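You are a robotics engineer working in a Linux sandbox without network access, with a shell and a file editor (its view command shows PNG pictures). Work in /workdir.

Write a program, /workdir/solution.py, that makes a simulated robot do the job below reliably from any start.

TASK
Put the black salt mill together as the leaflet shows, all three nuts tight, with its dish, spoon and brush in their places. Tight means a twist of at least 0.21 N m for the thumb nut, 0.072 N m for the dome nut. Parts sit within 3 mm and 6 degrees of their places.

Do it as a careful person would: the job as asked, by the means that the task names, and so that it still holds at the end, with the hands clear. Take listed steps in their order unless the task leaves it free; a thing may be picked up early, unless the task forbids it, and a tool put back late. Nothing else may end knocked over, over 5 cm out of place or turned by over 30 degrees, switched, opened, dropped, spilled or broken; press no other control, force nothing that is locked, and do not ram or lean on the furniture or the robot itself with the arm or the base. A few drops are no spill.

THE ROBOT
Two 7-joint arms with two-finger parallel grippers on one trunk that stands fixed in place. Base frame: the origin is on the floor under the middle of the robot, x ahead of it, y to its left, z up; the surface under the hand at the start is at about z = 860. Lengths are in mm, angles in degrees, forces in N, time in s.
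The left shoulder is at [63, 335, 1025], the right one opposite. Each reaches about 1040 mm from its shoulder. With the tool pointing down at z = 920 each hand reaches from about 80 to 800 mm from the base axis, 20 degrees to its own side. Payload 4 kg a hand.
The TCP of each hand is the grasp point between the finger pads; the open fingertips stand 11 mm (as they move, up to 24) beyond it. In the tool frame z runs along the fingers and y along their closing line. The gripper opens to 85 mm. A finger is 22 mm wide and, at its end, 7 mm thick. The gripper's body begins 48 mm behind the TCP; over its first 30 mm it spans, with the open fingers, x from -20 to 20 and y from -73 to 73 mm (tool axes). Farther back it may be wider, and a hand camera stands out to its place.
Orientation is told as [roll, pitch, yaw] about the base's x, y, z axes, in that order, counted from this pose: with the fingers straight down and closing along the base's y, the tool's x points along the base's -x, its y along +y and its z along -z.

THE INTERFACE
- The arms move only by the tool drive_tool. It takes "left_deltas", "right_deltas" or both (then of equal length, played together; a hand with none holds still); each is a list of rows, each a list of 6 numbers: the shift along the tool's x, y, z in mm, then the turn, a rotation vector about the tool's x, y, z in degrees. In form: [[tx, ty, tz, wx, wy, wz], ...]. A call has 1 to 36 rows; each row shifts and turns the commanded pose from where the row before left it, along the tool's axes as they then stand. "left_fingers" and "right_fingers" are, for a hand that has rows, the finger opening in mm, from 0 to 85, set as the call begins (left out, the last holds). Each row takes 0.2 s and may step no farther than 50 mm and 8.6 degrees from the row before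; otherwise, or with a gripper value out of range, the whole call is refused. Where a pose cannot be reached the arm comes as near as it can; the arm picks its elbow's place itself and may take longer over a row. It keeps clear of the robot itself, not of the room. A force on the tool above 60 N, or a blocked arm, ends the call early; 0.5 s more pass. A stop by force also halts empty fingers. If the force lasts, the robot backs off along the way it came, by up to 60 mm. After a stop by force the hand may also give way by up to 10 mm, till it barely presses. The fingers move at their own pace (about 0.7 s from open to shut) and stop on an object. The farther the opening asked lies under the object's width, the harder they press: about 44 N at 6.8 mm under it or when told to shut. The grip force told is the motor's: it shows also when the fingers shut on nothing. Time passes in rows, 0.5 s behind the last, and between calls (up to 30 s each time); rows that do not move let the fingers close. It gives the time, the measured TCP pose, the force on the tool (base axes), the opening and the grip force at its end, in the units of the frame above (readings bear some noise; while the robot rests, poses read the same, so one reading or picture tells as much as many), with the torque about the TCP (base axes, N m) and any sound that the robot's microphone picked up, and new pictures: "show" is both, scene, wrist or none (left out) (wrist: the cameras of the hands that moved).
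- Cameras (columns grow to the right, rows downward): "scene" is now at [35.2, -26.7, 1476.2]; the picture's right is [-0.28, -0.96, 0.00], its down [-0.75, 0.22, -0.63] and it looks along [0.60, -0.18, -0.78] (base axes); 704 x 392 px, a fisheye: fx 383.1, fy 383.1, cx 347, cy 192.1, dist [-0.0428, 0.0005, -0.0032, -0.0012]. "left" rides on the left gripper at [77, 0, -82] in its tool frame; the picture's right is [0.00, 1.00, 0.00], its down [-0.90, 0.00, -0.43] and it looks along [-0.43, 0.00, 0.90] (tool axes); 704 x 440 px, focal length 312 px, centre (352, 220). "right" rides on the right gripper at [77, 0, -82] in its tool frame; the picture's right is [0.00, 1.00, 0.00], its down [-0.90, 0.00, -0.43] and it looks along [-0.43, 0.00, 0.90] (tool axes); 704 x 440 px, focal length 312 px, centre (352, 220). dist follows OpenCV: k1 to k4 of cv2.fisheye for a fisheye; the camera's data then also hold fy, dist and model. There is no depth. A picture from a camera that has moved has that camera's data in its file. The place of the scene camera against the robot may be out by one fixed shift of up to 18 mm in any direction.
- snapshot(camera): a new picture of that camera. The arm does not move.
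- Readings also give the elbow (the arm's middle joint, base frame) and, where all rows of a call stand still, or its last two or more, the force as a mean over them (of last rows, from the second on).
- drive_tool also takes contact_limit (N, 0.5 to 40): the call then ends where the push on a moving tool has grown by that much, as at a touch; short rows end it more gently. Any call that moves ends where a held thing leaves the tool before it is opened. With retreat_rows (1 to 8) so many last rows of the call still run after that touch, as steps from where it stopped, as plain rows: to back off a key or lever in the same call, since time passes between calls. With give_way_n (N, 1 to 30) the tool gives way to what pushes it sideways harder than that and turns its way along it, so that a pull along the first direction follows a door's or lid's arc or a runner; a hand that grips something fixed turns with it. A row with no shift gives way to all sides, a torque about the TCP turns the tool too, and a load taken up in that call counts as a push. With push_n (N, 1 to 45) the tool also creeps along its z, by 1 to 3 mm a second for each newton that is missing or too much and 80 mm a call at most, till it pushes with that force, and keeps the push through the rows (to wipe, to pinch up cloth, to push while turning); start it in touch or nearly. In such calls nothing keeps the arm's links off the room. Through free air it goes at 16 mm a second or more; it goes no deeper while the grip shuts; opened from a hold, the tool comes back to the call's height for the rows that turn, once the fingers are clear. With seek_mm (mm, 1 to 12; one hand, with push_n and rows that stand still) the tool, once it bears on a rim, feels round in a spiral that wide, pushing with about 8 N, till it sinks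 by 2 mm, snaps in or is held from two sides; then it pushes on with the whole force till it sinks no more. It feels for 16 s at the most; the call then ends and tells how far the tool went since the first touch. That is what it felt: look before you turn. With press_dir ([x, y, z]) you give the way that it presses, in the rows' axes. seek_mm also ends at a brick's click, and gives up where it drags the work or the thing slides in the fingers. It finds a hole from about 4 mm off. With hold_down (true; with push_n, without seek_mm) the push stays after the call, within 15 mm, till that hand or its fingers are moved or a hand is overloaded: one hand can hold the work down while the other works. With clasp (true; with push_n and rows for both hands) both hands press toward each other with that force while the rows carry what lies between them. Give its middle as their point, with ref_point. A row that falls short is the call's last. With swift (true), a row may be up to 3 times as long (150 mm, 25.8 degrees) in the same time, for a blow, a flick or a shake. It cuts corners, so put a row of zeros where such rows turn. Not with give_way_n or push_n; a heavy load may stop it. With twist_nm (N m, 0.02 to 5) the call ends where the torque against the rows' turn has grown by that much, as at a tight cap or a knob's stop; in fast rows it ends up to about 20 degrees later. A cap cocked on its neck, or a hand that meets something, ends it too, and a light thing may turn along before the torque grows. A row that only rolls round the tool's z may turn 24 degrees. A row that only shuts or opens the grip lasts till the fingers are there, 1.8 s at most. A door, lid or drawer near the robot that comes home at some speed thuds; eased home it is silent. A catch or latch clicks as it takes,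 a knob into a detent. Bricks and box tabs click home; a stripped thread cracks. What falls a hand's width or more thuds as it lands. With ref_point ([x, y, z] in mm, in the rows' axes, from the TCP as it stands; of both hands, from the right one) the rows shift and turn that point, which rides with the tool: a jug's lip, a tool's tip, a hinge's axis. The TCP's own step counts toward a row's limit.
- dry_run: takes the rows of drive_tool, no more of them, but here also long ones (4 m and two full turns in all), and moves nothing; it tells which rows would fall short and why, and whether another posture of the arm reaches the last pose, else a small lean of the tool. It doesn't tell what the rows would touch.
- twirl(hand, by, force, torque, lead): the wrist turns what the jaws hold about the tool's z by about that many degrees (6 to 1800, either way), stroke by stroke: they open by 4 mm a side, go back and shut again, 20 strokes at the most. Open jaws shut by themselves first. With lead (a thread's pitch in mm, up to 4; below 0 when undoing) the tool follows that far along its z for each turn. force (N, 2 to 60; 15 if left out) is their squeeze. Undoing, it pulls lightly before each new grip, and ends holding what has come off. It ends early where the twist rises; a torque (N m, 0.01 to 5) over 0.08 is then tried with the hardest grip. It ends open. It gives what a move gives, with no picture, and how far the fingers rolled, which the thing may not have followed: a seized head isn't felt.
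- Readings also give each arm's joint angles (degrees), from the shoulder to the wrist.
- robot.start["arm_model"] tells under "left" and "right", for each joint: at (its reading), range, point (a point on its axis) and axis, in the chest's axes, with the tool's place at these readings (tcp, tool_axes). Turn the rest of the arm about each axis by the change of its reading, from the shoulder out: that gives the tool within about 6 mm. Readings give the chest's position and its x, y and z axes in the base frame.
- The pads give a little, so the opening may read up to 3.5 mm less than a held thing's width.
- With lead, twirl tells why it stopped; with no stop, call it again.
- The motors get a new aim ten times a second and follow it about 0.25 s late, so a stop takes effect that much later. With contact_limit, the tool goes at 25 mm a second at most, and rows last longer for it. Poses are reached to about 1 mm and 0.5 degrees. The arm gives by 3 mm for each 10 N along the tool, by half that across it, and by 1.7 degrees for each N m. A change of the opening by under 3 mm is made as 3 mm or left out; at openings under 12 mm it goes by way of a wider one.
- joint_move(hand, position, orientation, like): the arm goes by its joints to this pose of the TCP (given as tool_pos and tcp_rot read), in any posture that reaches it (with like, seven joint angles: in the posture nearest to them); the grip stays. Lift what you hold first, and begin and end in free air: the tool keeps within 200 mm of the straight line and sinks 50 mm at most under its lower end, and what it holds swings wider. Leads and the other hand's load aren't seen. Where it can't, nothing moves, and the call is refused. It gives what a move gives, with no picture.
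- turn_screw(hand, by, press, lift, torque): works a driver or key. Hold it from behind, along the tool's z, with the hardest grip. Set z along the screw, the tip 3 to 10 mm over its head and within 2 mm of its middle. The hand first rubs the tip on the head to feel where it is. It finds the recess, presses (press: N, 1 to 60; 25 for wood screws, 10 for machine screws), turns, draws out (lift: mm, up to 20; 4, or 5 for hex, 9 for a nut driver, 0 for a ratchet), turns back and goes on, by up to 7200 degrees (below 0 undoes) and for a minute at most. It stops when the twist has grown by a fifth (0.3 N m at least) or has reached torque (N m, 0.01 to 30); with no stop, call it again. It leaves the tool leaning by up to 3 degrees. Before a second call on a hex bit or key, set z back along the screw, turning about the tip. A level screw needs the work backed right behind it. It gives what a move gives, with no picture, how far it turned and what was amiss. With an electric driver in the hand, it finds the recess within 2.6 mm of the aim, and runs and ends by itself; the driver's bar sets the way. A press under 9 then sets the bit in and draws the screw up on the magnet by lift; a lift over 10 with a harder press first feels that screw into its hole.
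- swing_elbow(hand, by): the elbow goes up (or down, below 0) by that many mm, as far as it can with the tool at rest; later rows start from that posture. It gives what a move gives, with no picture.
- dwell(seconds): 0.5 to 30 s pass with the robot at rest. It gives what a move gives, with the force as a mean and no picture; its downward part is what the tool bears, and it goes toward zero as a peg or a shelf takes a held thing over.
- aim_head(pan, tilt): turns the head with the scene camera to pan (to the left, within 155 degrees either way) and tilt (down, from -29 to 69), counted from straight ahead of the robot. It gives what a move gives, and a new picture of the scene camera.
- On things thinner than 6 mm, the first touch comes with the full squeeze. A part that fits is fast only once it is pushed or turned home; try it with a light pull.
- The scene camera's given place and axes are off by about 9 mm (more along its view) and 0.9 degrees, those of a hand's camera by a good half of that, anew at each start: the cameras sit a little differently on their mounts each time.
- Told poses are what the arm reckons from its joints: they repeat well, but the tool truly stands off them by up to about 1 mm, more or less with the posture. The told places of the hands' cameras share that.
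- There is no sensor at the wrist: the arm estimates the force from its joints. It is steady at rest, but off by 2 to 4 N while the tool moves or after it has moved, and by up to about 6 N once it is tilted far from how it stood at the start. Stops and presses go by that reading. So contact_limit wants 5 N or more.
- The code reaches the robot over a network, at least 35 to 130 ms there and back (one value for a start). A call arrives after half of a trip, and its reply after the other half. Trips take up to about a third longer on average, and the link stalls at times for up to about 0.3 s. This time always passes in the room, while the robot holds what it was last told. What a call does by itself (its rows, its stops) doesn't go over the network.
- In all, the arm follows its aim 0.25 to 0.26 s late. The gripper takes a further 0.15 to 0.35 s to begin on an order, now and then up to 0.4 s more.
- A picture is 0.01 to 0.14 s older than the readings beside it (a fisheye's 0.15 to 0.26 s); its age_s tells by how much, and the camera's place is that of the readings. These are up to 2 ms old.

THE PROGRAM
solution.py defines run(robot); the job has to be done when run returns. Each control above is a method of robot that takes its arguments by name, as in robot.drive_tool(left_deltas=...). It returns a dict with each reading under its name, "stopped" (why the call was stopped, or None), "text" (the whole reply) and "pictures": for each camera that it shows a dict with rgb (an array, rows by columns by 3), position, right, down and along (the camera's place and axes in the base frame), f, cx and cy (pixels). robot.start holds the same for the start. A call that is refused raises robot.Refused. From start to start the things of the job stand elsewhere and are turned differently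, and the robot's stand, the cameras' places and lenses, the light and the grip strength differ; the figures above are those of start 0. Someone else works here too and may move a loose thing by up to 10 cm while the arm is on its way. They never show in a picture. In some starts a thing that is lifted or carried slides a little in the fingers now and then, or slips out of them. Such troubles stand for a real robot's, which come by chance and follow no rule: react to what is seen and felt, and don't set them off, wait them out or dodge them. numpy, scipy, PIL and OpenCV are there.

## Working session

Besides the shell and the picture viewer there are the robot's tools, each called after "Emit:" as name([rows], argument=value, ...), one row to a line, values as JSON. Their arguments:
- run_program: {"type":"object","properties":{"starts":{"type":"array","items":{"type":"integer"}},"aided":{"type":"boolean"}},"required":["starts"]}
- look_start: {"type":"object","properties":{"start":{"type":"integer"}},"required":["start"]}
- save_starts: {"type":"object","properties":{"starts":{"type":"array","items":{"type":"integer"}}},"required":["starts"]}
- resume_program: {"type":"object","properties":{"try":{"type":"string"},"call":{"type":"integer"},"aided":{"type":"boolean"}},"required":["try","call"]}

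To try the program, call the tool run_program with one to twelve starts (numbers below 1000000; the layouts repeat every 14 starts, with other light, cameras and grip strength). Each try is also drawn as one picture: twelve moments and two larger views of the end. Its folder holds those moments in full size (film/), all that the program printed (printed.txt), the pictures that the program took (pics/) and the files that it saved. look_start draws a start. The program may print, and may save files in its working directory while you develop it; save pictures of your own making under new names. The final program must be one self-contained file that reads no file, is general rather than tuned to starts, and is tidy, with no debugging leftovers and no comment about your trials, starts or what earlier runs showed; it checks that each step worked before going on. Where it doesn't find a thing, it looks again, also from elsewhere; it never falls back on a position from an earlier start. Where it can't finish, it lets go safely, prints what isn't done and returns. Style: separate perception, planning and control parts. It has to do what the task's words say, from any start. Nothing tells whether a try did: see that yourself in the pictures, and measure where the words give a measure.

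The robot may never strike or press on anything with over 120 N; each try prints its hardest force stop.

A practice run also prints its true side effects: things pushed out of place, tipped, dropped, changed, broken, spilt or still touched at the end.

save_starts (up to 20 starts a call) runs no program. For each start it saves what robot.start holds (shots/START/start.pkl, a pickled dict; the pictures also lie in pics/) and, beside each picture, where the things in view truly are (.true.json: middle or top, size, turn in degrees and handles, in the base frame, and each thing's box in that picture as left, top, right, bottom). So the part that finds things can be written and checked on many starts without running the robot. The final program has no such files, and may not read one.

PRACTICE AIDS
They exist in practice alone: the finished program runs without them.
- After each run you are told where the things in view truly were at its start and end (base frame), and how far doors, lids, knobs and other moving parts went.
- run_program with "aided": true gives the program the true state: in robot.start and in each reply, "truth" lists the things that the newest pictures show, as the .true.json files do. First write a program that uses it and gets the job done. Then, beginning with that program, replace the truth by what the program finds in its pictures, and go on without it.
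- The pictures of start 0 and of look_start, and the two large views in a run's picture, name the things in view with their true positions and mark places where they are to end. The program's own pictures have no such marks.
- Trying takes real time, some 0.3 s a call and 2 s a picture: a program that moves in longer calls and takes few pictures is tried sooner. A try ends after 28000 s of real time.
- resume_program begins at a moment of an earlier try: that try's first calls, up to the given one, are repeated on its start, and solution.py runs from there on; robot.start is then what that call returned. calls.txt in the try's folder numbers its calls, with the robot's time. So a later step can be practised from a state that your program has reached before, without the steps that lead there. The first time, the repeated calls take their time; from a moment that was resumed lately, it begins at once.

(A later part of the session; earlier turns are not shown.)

```bash
cd /workdir && wc -l src/*.py && cat src/44_grasp.py
```

```text
    18 src/00_head.py
   122 src/10_geometry.py
   244 src/20_solids.py
   138 src/22_parts.py
    76 src/25_gripper.py
   223 src/30_camera.py
    86 src/34_fit.py
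   118 src/36_bench.py
   263 src/38_detect.py
   220 src/39_bench.py
   180 src/40_reach.py
   337 src/44_grasp.py
    68 src/46_nuts.py
   187 src/60_arm.py
   506 src/70_job.py
  2786 total
# =============================================================================
# Planning: grasps and transfers
# =============================================================================

@dataclass(frozen=True)
class Pinch:
    """Where the jaws can take a part: its width there, the line of contact, and the way they close."""

    width: float
    start: tuple
    end: tuple
    closing: tuple = (1, 0, 0)
    cost: float = 0.0


def waist(width, low, high, turned=0, cost=0.0):
    return Pinch(width, (0, 0, low), (0, 0, high), tuple(level(turned)), cost)


def ends(length, radius):
    return Pinch(length, (0, -radius, length / 2), (0, radius, length / 2), (0, 0, 1), 3)


PINCHES = {
    "dish": [waist(57.4, 20, 34), ends(34.5, 6)],
    "pillar": [waist(22.6, 37, 52), ends(52, 6)],
    "bridge": [Pinch(54, (x, 0, 0), (x, 0, 12), (0, 1, 0), abs(x) / 16) for x in range(-48, 49, 16)],
    "thumb nut": [waist(29.6, 4.3, 14), ends(14, 6)],
    "burr ring": [waist(42, 12, 20), waist(31.4, 0, 12, cost=1), ends(20, 6)],
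    "shaft": [waist(9.8, 49, 63), waist(9.8, 34, 48, cost=4)],
    "hopper": [waist(50.4, 32, 46), ends(46, 6)],
    "cover": [waist(53.8, 7.2, 17), waist(42, 0, 7.2, cost=1), ends(17, 6)],
    "spacer": [waist(19.6, 0, 9.8), ends(9.8, 6)],
    "crank": [waist(18, 0, 10, 90), Pinch(72.8, (27.4, -5, 5), (27.4, 5, 5), cost=6),
              Pinch(9.8, (20, 0, 5), (30, 0, 5), (0, 0, 1), 20)],
    "grip": [waist(23.4, 21.5, 30), ends(33.2, 5)],
    "dome nut": [waist(21.4, 0, 12), ends(19.3, 4)],
    "spoon": [Pinch(4.3, (0, 1, 80), (0, 1, 97), (0, 1, 0)),
              *[waist(11.4, low, low + 14, turned, 10 - low / 10)
                for low in (41, 23, 5) for turned in (0, 45, 90, 135)]],
    "brush": [waist(17.6, 84, 96), *[waist(11.4, low, low + 14, cost=10 - low / 10) for low in (41, 23, 5)]],
}

# The tilts at which a part may be put down on its way to standing, where that is not just a right angle.
# From the smallest ones the crank rolls onto its foot by itself.
LYING = {"burr ring": [66, 80, 90], "grip": [80, 90], "shaft": [99], "spoon": [90, -90],
         "crank": [30, -30, 90, -90, 120, -120]}
UTENSILS = ("spoon", "brush")
STEEPEST_LEAN = 70


@dataclass(eq=False)
class Grasp:
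    """The tool's pose in the frame of the part that it holds."""

    kind: str
    tool: Pose
    width: float
    cost: float = 0.0

    @cached_property
    def part_points(self):
        return self.tool.local(SHAPES[self.kind].cloud)

    @cached_property
    def fits(self):
        return not gripper(self.width).touches(self.part_points, -0.5)

    @cached_property
    def outline(self):
        return np.vstack([gripper(self.width).cloud, self.part_points[::5]])


@lru_cache(maxsize=None)
def grasps(kind):
    """All grasps of a part. Those cost least that have the most of the contact well inside the pads."""
    found = []
    for pinch in PINCHES[kind]:
        line = np.linspace(pinch.start, pinch.end, 15)
        end_on = pinch.closing[2] and is_round(kind)
        for sign, pitch in itertools.product((1, -1) if SHAPES[kind].period == 360 or end_on else (1,),
                                             (0,) if end_on else range(-180, 180, 5)):
            closing, fingers = sign * np.array(pinch.closing), Y if pinch.closing[2] else -Z
            axes = turn(pitch * closing) @ np.c_[np.cross(closing, fingers), closing, fingers]
            x, _, z = ((line - line.mean(0)) @ axes).T
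            for aside, depth in itertools.product((0, -4, 4, -7.5, 7.5), (1, 2.5, 4, 5.5, 7, 9)):
                inset = np.minimum(Gripper.HALF_PAD - np.abs(x + aside), depth - z)
                contact = np.clip(inset / 4, 0, 1).mean() * norm(line[-1] - line[0])
                if contact > 2.4 and not (end_on and depth < 4):
                    tool = Pose(line.mean(0) - axes @ (aside, 0, fingertip(pinch.width) - depth), axes)
                    found.append(Grasp(kind, tool, pinch.width, pinch.cost + 24 / contact + abs(aside) / 3))
    return found


def is_round(kind):
    return SHAPES[kind].period <= 90


@lru_cache(maxsize=None)
def symmetries(kind):
    """The motions that leave a part as it is, as far as the fingers care."""
    shape = SHAPES[kind]
    spins = spun(Pose(), 15 if is_round(kind) else shape.period)
    flips = [spin.turned(turn(180 * X), shape.middle) for spin in spins if shape.reversible]
    return stack(spins + flips)


def tools_at(poses, grasp):
    """The tool poses that hold a part at any of a stack of poses, with the jaws about level and not from below."""
    tools = poses[:, None] @ (symmetries(grasp.kind) @ grasp.tool)
    usable = (np.abs(tools.y[..., 2]) < 0.55) & (-tools.z[..., 2] > cos(STEEPEST_LEAN + 1))
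    return tools[usable], np.nonzero(usable)[0]


def levelled(body):
    """The body's pose, spun about its axis as far as the fingers do not care, so that they can close on it level."""
    pose, period = body.pose, 45 if body.kind == "spoon" else 180 * is_round(body.kind)
    if not period or abs(pose.z[2]) > 0.9999:
        return pose
    return pose @ Pose(R=turn(wrap(heading(np.cross(Z, pose.z) @ pose.R), period) * Z))


def resting(kind, spot, tilt, yaw):
    """The pose in which a part rests on a spot; if it is tilted, its top points along the yaw."""
    shape = SHAPES[kind]
    pose = Pose(spot, turn((yaw + np.copysign(90, tilt)) * Z) @ turn(tilt * X)) @ Pose(-shape.middle)
    return pose.shifted((spot[2] - pose(shape.cloud)[:, 2].min()) * Z)


@dataclass
class Stance:
    """A pose of the hand around a part, and how wide the fingers may open there."""

    tool: Pose
    opening: float
    cost: float


@dataclass
class Transfer:
    hand: str
    grasp: Grasp
    pick: Stance
    place: Stance

    @property
    def cost(self):
        return self.grasp.cost + self.pick.cost + self.place.cost

    @property
    def target(self):
        return self.place.tool @ self.grasp.tool.inverse()


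class Planner:
    """Finds ways to take one body somewhere, leaving out picks that have been tried twice.

    The arm is asked whether it can follow a path.
    """

    EFFORT = 6000

    def __init__(self, bench, body, reaches, can_follow, tried=()):
        self.body, self.reaches, self.can_follow, self.tried = body, reaches, can_follow, tried
        self.room, self.start = Room(bench, body, headroom=20), stack([levelled(body)])
        self.hole = bench.holes.get(body.kind)
        self.effort = 0

    def stance(self, tool, grasp):
        """The opening with the most room for coming and going at a pose, or None if the hand does not fit."""
        self.effort += 1
        around, way = tool.local(self.room.near(tool.p)), way_out(tool) @ tool.R

        def crampedness(opening, points):
            least, aside = gripper(opening).clearance(points, way)
            return 8 / min(aside, 4) - 2 if least > 0.8 else np.inf

        shut, best = crampedness(grasp.width, around), Stance(tool, 0, np.inf)
        for opening in np.minimum(grasp.width + np.r_[16, 9, 5], 85):
            if best.cost > shut:
                cost = max(shut, crampedness(opening, np.vstack([around, grasp.part_points])))
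                best = Stance(tool, opening, cost) if cost < best.cost else best
        return best if best.opening else None

    def options(self, reach, poses, grasp, costs, rise=15):
        """The tool poses that hold the part at one of the poses and can rise straight up from it, cheapest first."""
        tools, which = tools_at(poses, grasp)
        strain = np.maximum(reach.strain(tools), reach.strain(tools.shifted(rise * Z)))
        costs = costs[which] + strain + 10 * np.abs(tools.y[:, 2])
        order = np.argsort(costs)[:np.isfinite(costs).sum()]
        return [(costs[k], tools[k]) for k in order[self.room.seems_free(tools[order], grasp.width)][:30]]

    def best_stance(self, options, grasp):
        best = None
        for cost, tool in options:
            if best and best.cost <= cost:
                break
            stance = self.stance(tool, grasp)
            if stance and not (best and best.cost <= stance.cost + cost):
                best = Stance(tool, stance.opening, stance.cost + cost)
        return best

    def transfer(self, targets, costs, rise=15, steepest=STEEPEST_LEAN):
        """The best way to take the body to one of the poses, which all have the same tilt, or None."""
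        targets, costs = stack(targets), np.array(costs) - min(costs)
        queue = []
        for grasp in grasps(self.body.kind):
            leans = angle_between(tools_at(targets[:1], grasp)[0].z, -Z)
            picks = tools_at(self.start, grasp)[0] if (leans < steepest + 1).any() else None
            for reach in self.reaches if picks and len(picks.p) else ():
                queue.append((grasp.cost + leans.min() / 15 + reach.strain(picks).min(), len(queue), reach, grasp))
        found, self.effort = [], 0
        for bound, _, reach, grasp in sorted(queue) + [(np.inf, 0, None, None)]:
            spent = bound == np.inf or self.effort > self.EFFORT
            while found and (spent or found[0].cost <= bound + self.effort / 150):
                if self.is_feasible(found[0]):
                    return found[0]
                found.pop(0)
            if spent:
                return None
            picks = self.options(reach, self.start, grasp, np.zeros(1), 25)
            places = picks and self.options(reach, targets, grasp, costs, rise)
            pick = places and grasp.fits and self.best_stance(picks, grasp)
            place = pick and self.best_stance(places, grasp)
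            if place:
                found = sorted([*found, Transfer(reach.hand, grasp, pick, place)], key=lambda plan: plan.cost)

    def is_feasible(self, plan):
        reach, pick = next(reach for reach in self.reaches if reach.hand == plan.hand), plan.pick.tool
        repeats = sum(norm(pick.p - tool.p) + norm(turn_vector(pick.R @ tool.R.T)) < 20 for tool in self.tried)
        if repeats > 1 or not reach.allows(self.room.above(reach, pick.shifted(25 * Z), gripper(85).cloud)):
            return False
        path = self.room.route(reach, pick, plan.place.tool, plan.grasp.outline, low=True)
        self.effort += 40
        return bool(path) and self.can_follow(plan.hand, [path[0], pick, *thinned(path, 14), plan.place.tool])

    def to_seat(self, step):
        """Straight to the mill. A round part that can stand has to do so first, to be held truly.

        The shaft's square takes the crank four ways; the spoon may face any way if it cannot face as drawn.
        """
        seats = spun(self.room.bench.seat(step), {"crank": 90, "spoon": 15}.get(step.kind, 360))
        costs = [30 * (step.kind == "spoon" and seat is not seats[0]) for seat in seats]
        rise = max(step.entry - 5, 10)
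        if step.kind == "bridge" or step.kind in UTENSILS and (self.body.upright or not self.hole):
            return self.transfer(seats, costs, rise)
        return self.transfer(seats, costs, rise, steepest=35) if self.body.upright else None

    def tilts_to_try(self):
        kind = self.body.kind
        if self.body.upright or kind == "bridge":
            return [90, -90] if kind in UTENSILS else [0]
        return [0, *LYING.get(kind, [90])] + ([180] if self.body.tilt > 110 else [])

    def resting_places(self, tilt, beyond=0):
        """Poses of the body at a tilt on the handiest free spots beyond a distance, and what each costs."""
        if self.hole and not tilt:
            return spun(self.hole, 15), np.zeros(24)
        kind, shoulders = self.body.kind, np.array([reach.shoulder for reach in self.reaches])
        spots = Chart.points(self.room.ground.height)[::8, ::8].reshape(-1, 3)
        spare = self.room.spare[Chart.cells(spots)] - self.body.shape.high[1]
        usable = (spare > 8) & (norm(spots - self.body.middle) > beyond)
        spots, spare = spots[usable], spare[usable]
        away = norm((spots[:, None] - shoulders)[..., :2])
        awkward = away.max(1) / 20 if self.body.upright else np.maximum(np.abs(away.min(1) - 560) - 50, 0) / 30
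        costs = awkward + 40 / np.minimum(spare, 40) + norm(spots - self.body.middle) / 100
        yaws = range(0, 360, 15) if kind in ("crank", "bridge") else range(-45, 46, 15) if tilt % 180 else [0]
        poses, chosen = [], []
        for k in np.argsort(costs):
            if len(set(chosen)) < 10 and (norm(spots[chosen] - spots[k]) > 45).all():
                for yaw in yaws:
                    pose = resting(kind, spots[k], tilt, heading(shoulders[away[k].argmin()] - spots[k]) + yaw)
                    if self.room.spare[Chart.cells(pose(self.body.shape.cloud))].min() > 8:
                        poses.append(pose)
                        chosen.append(k)
        return poses, costs[chosen]

    def aside(self):
        """To a free spot, and as much nearer to standing upright as one grasp allows."""
        for tilt in self.tilts_to_try():
            targets, costs = self.resting_places(tilt, 100 * (abs(abs(tilt) - self.body.tilt) < 30))
            plan = targets and self.transfer(targets, costs)
            if plan:
                return plan
        return None

    def anywhere(self, grasp):
        """A stance in which the body, held in this grasp, can be put down."""
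        for tilt in (0, 90, 180, 70, 50):
            targets, costs = self.resting_places(tilt)
            stance = targets and self.best_stance(self.options(self.reaches[0], stack(targets), grasp, costs), grasp)
            if stance:
                return stance
        return None

    def ways_into_open(self):
        """Straight, free shifts of the body; those come first that take it farthest from what is around it."""
        cloud, around = self.body.cloud, self.room.near(self.body.middle)
        obstacles = cKDTree(around[around[:, 2] > cloud[:, 2].min() + 3])
        on_table, ways = Chart.depth(self.room.bench.top), []
        for angle in range(0, 360, 15):
            for length in range(6, 80, 6):
                points = cloud + length * level(angle)
                gaps = np.minimum(obstacles.query(points)[0], 45)
                if gaps.min() < 1 or self.room.ground.clearance(points).min() < -3:
                    break
                cost = abs(length - 48) / 10 - gaps.mean() - min(on_table[Chart.cells(points)].min(), 60)
                ways.append((cost, length * level(angle)))
        return [shift for _, shift in sorted(ways, key=lambda way: way[0])]

    def drag(self):
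        """A hand, the pose in which its shut fingertips bear on the body, and a shift into the open; or None."""
        cloud, hand = self.body.cloud, gripper(0)
        top = cloud[np.argmax(cloud[:, 2] - 0.2 * norm(cloud - self.body.middle))]
        turns = np.array([facing(yaw) @ turn(lean * Y) for yaw in range(0, 360, 15) for lean in range(-60, 61, 10)])
        tools = Pose(top - fingertip(0) * turns[..., 2], turns)
        tools = tools.shifted(np.clip(60 * tools.x[:, 2:], -9, 9) * tools.x)
        around = self.room.near(top)

        def is_free(tool):
            points = tool.local(around)
            return min(hand.clearance(points, -Z)[0], hand.clearance(points + 40 * Z, way_out(tool) @ tool.R)[0]) > 1

        poses = [(max(reach.strain(tool), reach.strain(tool.shifted(-40 * tool.z))), reach, tool)
                 for reach in self.reaches for tool in tools]
        poses = [pose for pose in sorted(poses, key=lambda pose: pose[0]) if pose[0] < np.inf and is_free(pose[2])]
        for shift, (_, reach, tool) in itertools.product(self.ways_into_open()[:40], poses[:20]):
            if reach.allows(tool.shifted(shift)) and is_free(tool.shifted(shift / 2)) and is_free(tool.shifted(shift)):
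                return reach.hand, tool, shift
        return None


def thinned(path, count):
    """At most so many poses of a stack, with its first and last."""
    return [path[k] for k in np.unique(np.linspace(0, len(path.p) - 1, max(count, 2)).round().astype(int))]
```

```bash
cd /workdir && cat src/70_job.py
```

```text
# =============================================================================
# The job
# =============================================================================

class Job:
    """Builds the mill step by step. One hand works at a time, while the other waits aside."""

    TRIES = 8

    def __init__(self, robot):
        link = Link(robot)
        self.arms = {hand: Arm(link, hand) for hand in SIDE}
        self.reaches = [arm.reach for arm in self.arms.values()]
        self.bench = Bench()
        self.done = set()
        self.attempt, self.picks = 0, []

    def run(self):
        for preparation in (self.survey, self.clear_around_base, self.draw_base_near):
            self.insist(preparation)
        for step in LEAFLET:
            self.insist(self.complete, step)
            if step.kind == "dome nut":
                self.insist(self.point_crank, -90, 50)
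        self.insist(self.point_crank, 0, 4)
        for kind in ("grip", *UTENSILS):
            self.insist(self.complete, step_of(kind))

    def insist(self, action, *arguments):
        """Repeats an action until it has gone as planned, and grows less particular about what it sees."""
        self.picks = []
        for self.attempt in range(self.TRIES):
            self.bench.lenience = np.interp(self.attempt, (0, 5), (1, 0.7))
            try:
                self.empty_hands()
                return action(*arguments)
            except Mishap as mishap:
                print(f"Trying again: {mishap}.")
                if isinstance(mishap, Slip):
                    self.bench.lost.append(mishap.body)
                DEV(self, "MISHAP", mishap)
        raise Mishap("too many tries")

    def complete(self, step):
        """Takes a step of the leaflet on from wherever it stands."""
        self.done.discard(step)
        if step not in self.bench.mounted:
            try:
                self.mount(step, self.locate(step.kind))
            except Unseen as unseen:
                print(f"Looking whether it is in its place, since {unseen}.")
                self.bench.mounted[step] = Body(step.kind, self.bench.seat(step))
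        self.check_seat(step)
        if step.thread:
            self.tighten(step)
        if step.kind == "spoon":
            self.face_as_drawn(step)
        self.done.add(step)
        DEV(self, "DONE", bodies=[self.bench.mounted[step]])

    def finish(self):
        """Lets go of everything, takes the hands aside and tells what is not done."""
        with suppress(Mishap):
            self.empty_hands()
        for arm in self.arms.values():
            with suppress(Mishap):
                if arm.load:
                    arm.feel(Pose((*arm.aim.p[:2], self.bench.table), arm.aim.R))
                    self.release(arm, arm.opening + 10)
            with suppress(Mishap):
                self.park(arm)
        undone = [step.kind for step in LEAFLET if step not in self.done]
        print(f"Not done: {', '.join(undone)}." if undone else "The mill is put together.")

    # ---- getting about

    def use(self, hand):
        """The arm of that hand, in an easy posture and with the other one out of its way."""
        for arm in self.arms.values():
            if arm.hand != hand or arm.awkward:
                self.park(arm)
        return self.arms[hand]

    def hand_for(self, point):
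        """The hand that is at the point already, else the one whose shoulder is nearer."""
        return min(self.arms.values(),
                   key=lambda arm: (norm((arm.pose.p - point)[:2]) > 150, norm(arm.reach.shoulder - point))).hand

    def park(self, arm):
        pose = parking_pose(arm.side, Bench.NOMINAL_HEIGHT)
        if norm(arm.pose.p - pose.p) > 40:
            self.travel(arm, pose)
        if arm.awkward:
            arm.relax(pose)

    def travel(self, arm, goal, opening=None):
        """Goes up, over everything, and ends above the goal."""
        outline = np.vstack([gripper(width).cloud for width in {arm.opening, opening or arm.opening}])
        outline = arm.load.grasp.outline if arm.load else outline
        room = Room(self.bench, arm.held)
        for last_try in (False, True):
            path = room.route(arm.reach, arm.aim, goal, outline, arm.twist, low=bool(arm.load))
            if path and arm.can_follow(thinned(path, 30)):
                with suppress(FellShort):
                    arm.glide(path[0], step=15)
                    arm.glide(*thinned(path, len(path.p) // 2 + 1)[1:], fingers=opening)
                    return
            DEV(self, "NO ROUTE", arm.hand, bool(path), goal.p, arm.told("joint angles"))
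            if last_try:
                raise Mishap(f"the {arm.hand} hand finds no way there")
            self.back_out(arm)

    def back_out(self, arm):
        """Rises as the reach allows and goes to wait in an easy posture."""
        risen = arm.aim
        while risen.p[2] < self.bench.table + 290:
            risen = risen.shifted(40 * Z)
            risen = arm.reach.eased(risen, risen.p)
            arm.move(risen)
        arm.relax(parking_pose(arm.side, Bench.NOMINAL_HEIGHT))

    def can_follow(self, hand, poses):
        arm = self.use(hand)
        return arm.can_follow(thinned(arm.reach.sweep(arm.aim, poses[0], twist=arm.twist), 12)[1:] + poses[1:])

    # ---- looking

    def survey(self):
        """Looks over the whole table, each time from somewhat different places."""
        views, offset = [], (0, 30, -30)[self.bench.surveys % 3]
        for hand in SIDE:
            arm = self.use(hand)
            for pose in survey_poses(arm.side, self.bench.table, offset):
                self.travel(arm, arm.reach.eased(pose, pose.p), 85)
                views.append(arm.look())
        self.bench.survey(views)
        DEV(self, "SURVEY", self.bench.table, self.bench.missing, bodies=self.bench.beside())
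        if not self.bench.base:
            raise Mishap("the base is not to be seen")

    def inspect(self, target, twists=(-100, 0, 100), distance=60):
        """Close views of a place from several sides, which differ from one attempt to the next."""
        arm, room, views = self.use(self.hand_for(target)), Room(self.bench), []
        for twist in sorted(np.add(twists, (0, 20, -20)[self.attempt % 3]), reverse=bool(arm.twist > 0)):
            self.travel(arm, room.viewpoint(arm.reach, target, twist, distance), 85)
            views.append(arm.look())
        return views

    def look_around(self, lost):
        views = self.inspect(np.r_[lost.middle[:2], self.bench.table + 20], (-120, -40, 40, 120), 130)
        self.bench.search(lost, views)
        DEV(self, "SEARCH", lost.middle, bodies=[body for body in self.bench.loose if body.kind == lost.kind])

    def look_for_lost(self):
        while self.bench.lost:
            lost = self.bench.lost.pop()
            if lost.kind in self.bench.missing:
                self.look_around(lost)

    def locate(self, kind, near=None):
        """A loose part of this kind, just seen from close by. If need be it is sought ever more widely."""
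        def look_on_mill():
            self.look_around(Body(kind, self.bench.base.pose))

        for search in (self.look_for_lost, self.look_for_lost, self.survey, look_on_mill):
            sought = bool(self.bench.lost) or search != self.look_for_lost
            search()
            known = [body for body in self.bench.loose if body.kind == kind]
            if known:
                body = min(known, key=lambda body: not body.upright if near is None else norm(body.middle - near))
                found = self.bench.recognise(body, self.inspect(body.middle), sought)
                DEV(self, "LOCATE", kind, bodies=[body] + ([found] if found else []))
                if found:
                    return found
        raise Unseen(f"the {kind} is not to be seen")

    def look_at_mill(self, target, twists=(-70, 70), unsure=()):
        """Views of a place on the mill. They tell where it stands and, if of its top, how its crank points."""
        views = self.inspect(target, twists)
        if not self.bench.track_mill(views, {*unsure, *self.bench.rotor}):
            self.survey()
            raise Mishap("the mill is no longer where it was")
        if self.bench.rotor and target[2] > self.bench.seat(step_of("crank")).p[2]:
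            self.bench.track_crank(views)
        return views

    # ---- handling

    def planner(self, body):
        return Planner(self.bench, body, self.reaches, self.can_follow, self.picks)

    def pick(self, body, plan):
        """Takes a loose part as planned. Returns the arm that then holds it."""
        arm, tool = self.use(plan.hand), plan.pick.tool
        DEV(self, "PLAN", body.kind, plan=plan)
        self.picks.append(tool)
        standoff = 25 * way_out(tool)
        self.travel(arm, tool.shifted(standoff), plan.pick.opening)
        for _ in range(2):
            motion, share = fit([body], [arm.look()], SHIFTING, self.bench.beside(body))
            DEV(self, "  pre", motion.p, share, body.score)
            if share < 0.2 * self.bench.lenience ** 3:
                self.bench.lose(body)
                raise Mishap(f"the {body.kind} is no longer where it was")
            arm.creep((motion @ tool).shifted(standoff))
        body.pose = motion @ body.pose
        arm.creep(motion @ tool)
        arm.set_fingers(plan.grasp.width - 10)
        DEV(self, "  gripped", arm.opening, plan.grasp.width, arm=arm)
        if abs(arm.opening - plan.grasp.width) > min(3.5, plan.grasp.width / 2):
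            self.bench.lose(body)
            self.open_and_leave(arm, plan.pick.opening)
            raise Mishap(f"the fingers did not close on the {body.kind}")
        self.bench.loose.remove(body)
        if body.kind in UTENSILS and body.upright:
            self.bench.holes.setdefault(body.kind, body.pose)
        arm.load = Load.taken(body, arm.look(), self.bench.beside())
        DEV(self, "  taken", load=arm.load, planned=plan.grasp.tool.inverse())
        if arm.move(arm.aim.shifted(25 * Z), step=5, contact_limit=14 + 3 * self.attempt):
            self.bench.loose.append(self.release(arm, plan.pick.opening))
            raise Mishap(f"the {body.kind} does not come free")
        return arm

    def check_load(self, arm, view):
        """Takes note if the part has slid in the fingers."""
        if arm.load.update(view, self.bench.mill):
            print(f"The {arm.load.kind} slid in the fingers.")

    def open_and_leave(self, arm, opening):
        arm.set_fingers(opening)
        arm.move(arm.aim.shifted(20 * way_out(arm.aim)), step=6)

    def release(self, arm, opening):
        """Eases off, lets go and rises. Returns the part as the fingers left it."""
        arm.move(Pose((*arm.aim.p[:2], arm.pose.p[2]), arm.aim.R))
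        body, arm.load = arm.held, None
        self.open_and_leave(arm, opening)
        return body

    def set_down(self, arm, target, stance):
        """Puts the held part on the table or a board, or into its hole there."""
        kind = arm.load.kind
        sunk = SHAPES[kind].sunk if Body(kind, target).upright and self.bench.holes.pop(kind, None) else 0
        self.travel(arm, stance.tool.shifted((sunk + 15) * Z))
        self.check_load(arm, arm.look())
        tool = arm.load.tool_for(target, stance.tool)
        arm.creep(tool.shifted((sunk + 8) * Z))
        if sunk:
            self.insert(arm, tool, sunk)
        else:
            arm.feel(tool.shifted(-5 * Z))
        DEV(self, "  set down", arm.pose.p - tool.p, arm=arm)
        body = self.release(arm, stance.opening)
        self.bench.loose.insert(0, stood_up(body, self.bench.ground) or body)

    def empty_hands(self):
        """Puts down what a hand still holds."""
        for arm in self.arms.values():
            if arm.load:
                stance = Planner(self.bench, arm.held, [arm.reach], self.can_follow).anywhere(arm.load.grasp)
                if not stance:
                    raise Mishap(f"there is no place to put the {arm.load.kind}")
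                self.set_down(arm, stance.tool @ arm.load.hold, stance)

    def move_aside(self, body):
        """Puts a part on a free spot, upright if it can. Returns it as it is then seen."""
        plan = self.planner(body).aside()
        if not plan:
            return self.drag_out(body)
        self.set_down(self.pick(body, plan), plan.target, plan.place)
        return self.locate(body.kind, plan.target.p)

    def drag_out(self, body):
        """Drags a part that cannot be gripped into the open, under the fingertips. Returns it as it is then seen."""
        plan = self.planner(body).drag()
        if not plan:
            raise Mishap(f"the {body.kind} cannot be taken as it lies")
        hand, tool, shift = plan
        DEV(self, "DRAG", shift, tool.p, tool.z, bodies=[body])
        arm, back = self.use(hand), -40 * tool.z
        self.travel(arm, tool.shifted(back), 0)
        arm.creep(tool.shifted(back + 4 * Z))
        arm.feel(tool.shifted(4 * Z))
        arm.press_down()
        DEV(self, "  touch", arm.pose.p - tool.p, arm=arm)
        arm.press_down(arm.aim.shifted(shift), step=4)
        DEV(self, "  dragged", arm.pose.p - tool.p, arm=arm)
        arm.move(arm.aim.shifted(5 * Z), arm.aim.shifted(back + 5 * Z), step=6)
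        body.pose = body.pose.shifted(shift)
        self.bench.lose(body)
        return self.locate(body.kind, body.middle)

    def clear_around_base(self):
        """Tipped parts next to the base are stood up elsewhere while there is still room around them."""
        for body in list(self.bench.loose):
            if not body.upright and body.kind not in UTENSILS and norm(body.middle - self.bench.base.pose.p) < 170:
                self.move_aside(self.locate(body.kind, body.middle))

    def draw_base_near(self):
        """Draws the base by its brass ring to where all three nuts can be turned from above."""
        self.look_at_mill(self.bench.base.pose.p)
        shift = base_shift(self.bench, self.reaches)
        DEV(self, "SHIFT", shift)
        if shift is not None:
            arm = self.use(self.hand_for(self.bench.base.pose.p))
            tool = around_ring(self.bench.base, arm.reach, shift)
            self.travel(arm, arm.reach.eased(tool.shifted(90 * Z), tool.p + 70 * Z), RING_WIDTH + 7)
            arm.creep(tool)
            arm.set_fingers(RING_WIDTH - 4)
            arm.move(tool.shifted(shift), step=4, contact_limit=35)
            self.bench.move_mill(Pose((arm.pose.p - tool.p) * (1, 1, 0)))
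            DEV(self, "  drawn", arm=arm)
            self.open_and_leave(arm, RING_WIDTH + 10)
            self.look_at_mill(self.bench.base.pose.p)

    # ---- mounting

    def mount(self, step, body):
        """Brings a loose part to its seat, by way of other places if it has to be turned or handed over."""
        for _ in range(5):
            plan = self.planner(body).to_seat(step)
            if plan:
                break
            body = self.move_aside(body)
        else:
            raise Mishap(f"the {step.kind} cannot be brought to the mill")
        arm = self.pick(body, plan)
        try:
            if not self.insert(arm, self.hover(arm, step, plan), step.entry, step.run):
                arm.glide(arm.aim.shifted(10 * Z), step=4)
                raise Mishap(f"the {step.kind} did not go in")
            self.bench.mounted[step] = self.release(arm, plan.place.opening)
        except Slip as slip:
            if norm((slip.body.pose.p - self.bench.seat(step).p)[:2]) > 15:
                raise
            print(f"Over its place, {slip}.")
            self.bench.mounted[step] = slip.body

    def hover(self, arm, step, plan):
        """Lines the held part up just over its seat. Returns the tool's pose with the part seated."""
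        within = self.bench.seat(step).inverse() @ plan.target
        self.travel(arm, plan.place.tool.shifted((step.entry + 15) * Z))
        for height in (step.entry + 5, step.entry + 3):
            view = arm.look()
            self.check_load(arm, view)
            if not self.bench.track_mill([view], [arm.held]):
                self.empty_hands()
                self.look_at_mill(self.bench.seat(step).p)
                raise Mishap("the mill did not show under the hand")
            DEV(self, "  hover", bodies=[self.bench.base], arm=arm)
            tool = arm.load.tool_for(self.bench.seat(step) @ within, plan.place.tool)
            arm.creep(arm.reach.eased(tool.shifted(height * Z), self.bench.seat(step).p + height * Z, 6))
        return tool

    def insert(self, arm, tool, entry, run=0):
        """Lowers the held part toward a pose of the tool, feeling for the way in. Returns whether it went in."""
        def height():
            return arm.pose.p[2] - tool.p[2] - run

        for radius in (2.5, 2.5, 4, None):
            arm.feel(Pose((*arm.aim.p[:2], tool.p[2] - 4), arm.aim.R), 6)
            DEV(self, "  down", height(), arm.pose.p - tool.p, arm=arm)
            if height() < 2.5 or not radius:
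                break
            arm.press_down(seek_mm=radius)
            DEV(self, "  seek", height(), arm.pose.p - tool.p, arm=arm)
            for angle in (12, -24, 42, -60, 78, -96) if arm.load.kind == "crank" else ():
                if 2.5 < height() < 12:
                    arm.press_down(arm.aim.turned(turn(angle * Z), (arm.aim @ arm.load.hold).p))
                    DEV(self, "  wiggle", angle, height(), arm.pose.p - tool.p, arm=arm)
            if height() < 2.5:
                break
        return height() < max(entry / 2, 2.5)

    def check_seat(self, step):
        """Makes sure by looking that a part sits in its place. One that is stuck above it is put on anew."""
        for twists in ((-70, 70), (-115, 0, 115)):
            body = self.bench.mounted[step]
            views = self.look_at_mill(self.bench.seat(step).p + body.shape.middle * Z, twists, [body])
            seen = self.bench.over_seat(step, views)
            if seen and self.bench.take_as_seated(step, seen, views):
                return
        DEV(self, "UNSEATED", bodies=[seen or body])
        if seen:
            self.put_on_anew(step, seen)
        else:
            self.bench.lost.append(self.bench.mounted.pop(step))
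        raise Mishap(f"the {step.kind} did not sit in its place")

    def put_on_anew(self, step, body):
        del self.bench.mounted[step]
        self.bench.loose.append(body)
        self.mount(step, body)

    def face_as_drawn(self, step):
        """Turns a part that had to go in facing another way than drawn, if a hand can do so."""
        body, seat = self.bench.mounted[step], self.bench.seat(step)
        if angle_between(body.pose.x, seat.x) > 4 and self.planner(body).transfer([seat], [0]):
            self.put_on_anew(step, body)
            self.check_seat(step)

    # ---- nuts

    def nut_hand(self, step):
        return hand_for_nut(self.reaches, step.kind, self.bench.seat(step).p).hand

    @contextmanager
    def fingers_at(self, arm, step):
        """Keeps the open fingers around a nut, from above. Gives the tool's pose for the nut run home."""
        def home():
            foot = self.bench.seat(step).p
            return over_nut(step.kind, foot, arm.reach.yaw_for(foot, 0))

        lift = self.bench.height(step) * Z
        above = home().shifted(lift + 50 * Z)
        self.travel(arm, arm.reach.eased(above, above.p - 20 * Z), PINCHES[step.kind][0].width + 16)
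        if not self.bench.track_mill([arm.look()]):
            raise Mishap("the mill did not show under the hand")
        try:
            arm.creep(home().shifted(lift))
            yield home()
        finally:
            risen = arm.aim.shifted(40 * Z)
            arm.move(arm.reach.eased(risen, risen.p - 20 * Z), step=8)

    @contextmanager
    def crank_blocked(self, step):
        """Keeps the other hand's shut fingers in the crank's way, if the nut would turn the shaft along."""
        turner = self.use(self.nut_hand(step))
        if step.guide != "shaft":
            yield
            return
        arm = next(arm for arm in self.arms.values() if arm is not turner)
        stops = crank_stops(self.bench, arm.reach, over_nut(step.kind, self.bench.seat(step).p, 0))
        for tool in stops[self.attempt // 2:][:25]:
            outside = tool.shifted(-50 * tool.z)
            if self.can_follow(arm.hand, [outside.shifted(50 * Z), outside, tool]):
                break
        else:
            raise Mishap("no hand can hold the crank")
        self.travel(arm, outside, 0)
        arm.creep(outside)
        try:
            arm.creep(tool)
            DEV(self, "  block", tool.p, tool.z, tool.x, arm=arm)
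            yield
        finally:
            with suppress(Mishap):
                self.park(turner)
            arm.move(outside, step=8)

    def tighten(self, step):
        """Turns a nut tight and sees that it is home. If it is not, it is backed off and turned down anew."""
        arm, thread = self.arms[self.nut_hand(step)], step.thread
        for jammed in (False, True):
            with self.crank_blocked(step), self.fingers_at(arm, step) as home:
                if jammed:
                    arm.twirl(-720, force=thread.squeeze, lead=-thread.pitch)
                    arm.set_fingers(PINCHES[step.kind][0].width + 16)
                tight = self.run_down(arm, thread, home)
            self.check_seat(step)
            DEV(self, "TIGHT", tight, self.bench.height(step), bodies=[self.bench.mounted[step]])
            if tight and self.bench.height(step) < 2.3:
                return
        raise Mishap(f"the {step.kind} is not tight yet")

    def run_down(self, arm, thread, home):
        """Turns a nut until its torque has stopped it three times, then once more a little harder."""
        def stopped(angle, torque):
            met = arm.twirl(angle, force=thread.squeeze, torque=torque, lead=thread.pitch)
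            arm.move(Pose(home.p + 2 * Z, swing(arm.aim.z, -Z) @ arm.aim.R))
            return met

        stops = 0
        for _ in range(10):
            stops = stops + 1 if stopped(60 if stops else 1800, thread.torque) else max(stops - 1, 0)
            if stops == 3:
                stopped(30, 1.4 * thread.torque)
                return True
        return False

    def point_crank(self, bearing, leeway):
        """Turns the crank to a bearing on the mill, by the dome nut and the way that keeps it tight."""
        step = step_of("dome nut")
        self.done.discard(step_of("crank"))
        for _ in range(4):
            self.look_at_mill(self.bench.seat(step).p)
            wrong = wrap(heading(self.bench.part("crank").pose.x) - heading(self.bench.base.pose.x) - bearing)
            DEV(self, "POINT", bearing, wrong)
            if abs(wrong) < leeway:
                self.done.add(step_of("crank"))
                return
            arm = self.use(self.nut_hand(step))
            with self.fingers_at(arm, step):
                arm.twirl(wrong if wrong > 6 else wrong + 360, force=step.thread.squeeze)
        raise Mishap("the crank does not point the right way")


def run(robot):
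    job = Job(robot)
    try:
        job.run()
    except Mishap as mishap:
        print(f"Giving up: {mishap}.")
    finally:
        job.finish()
```

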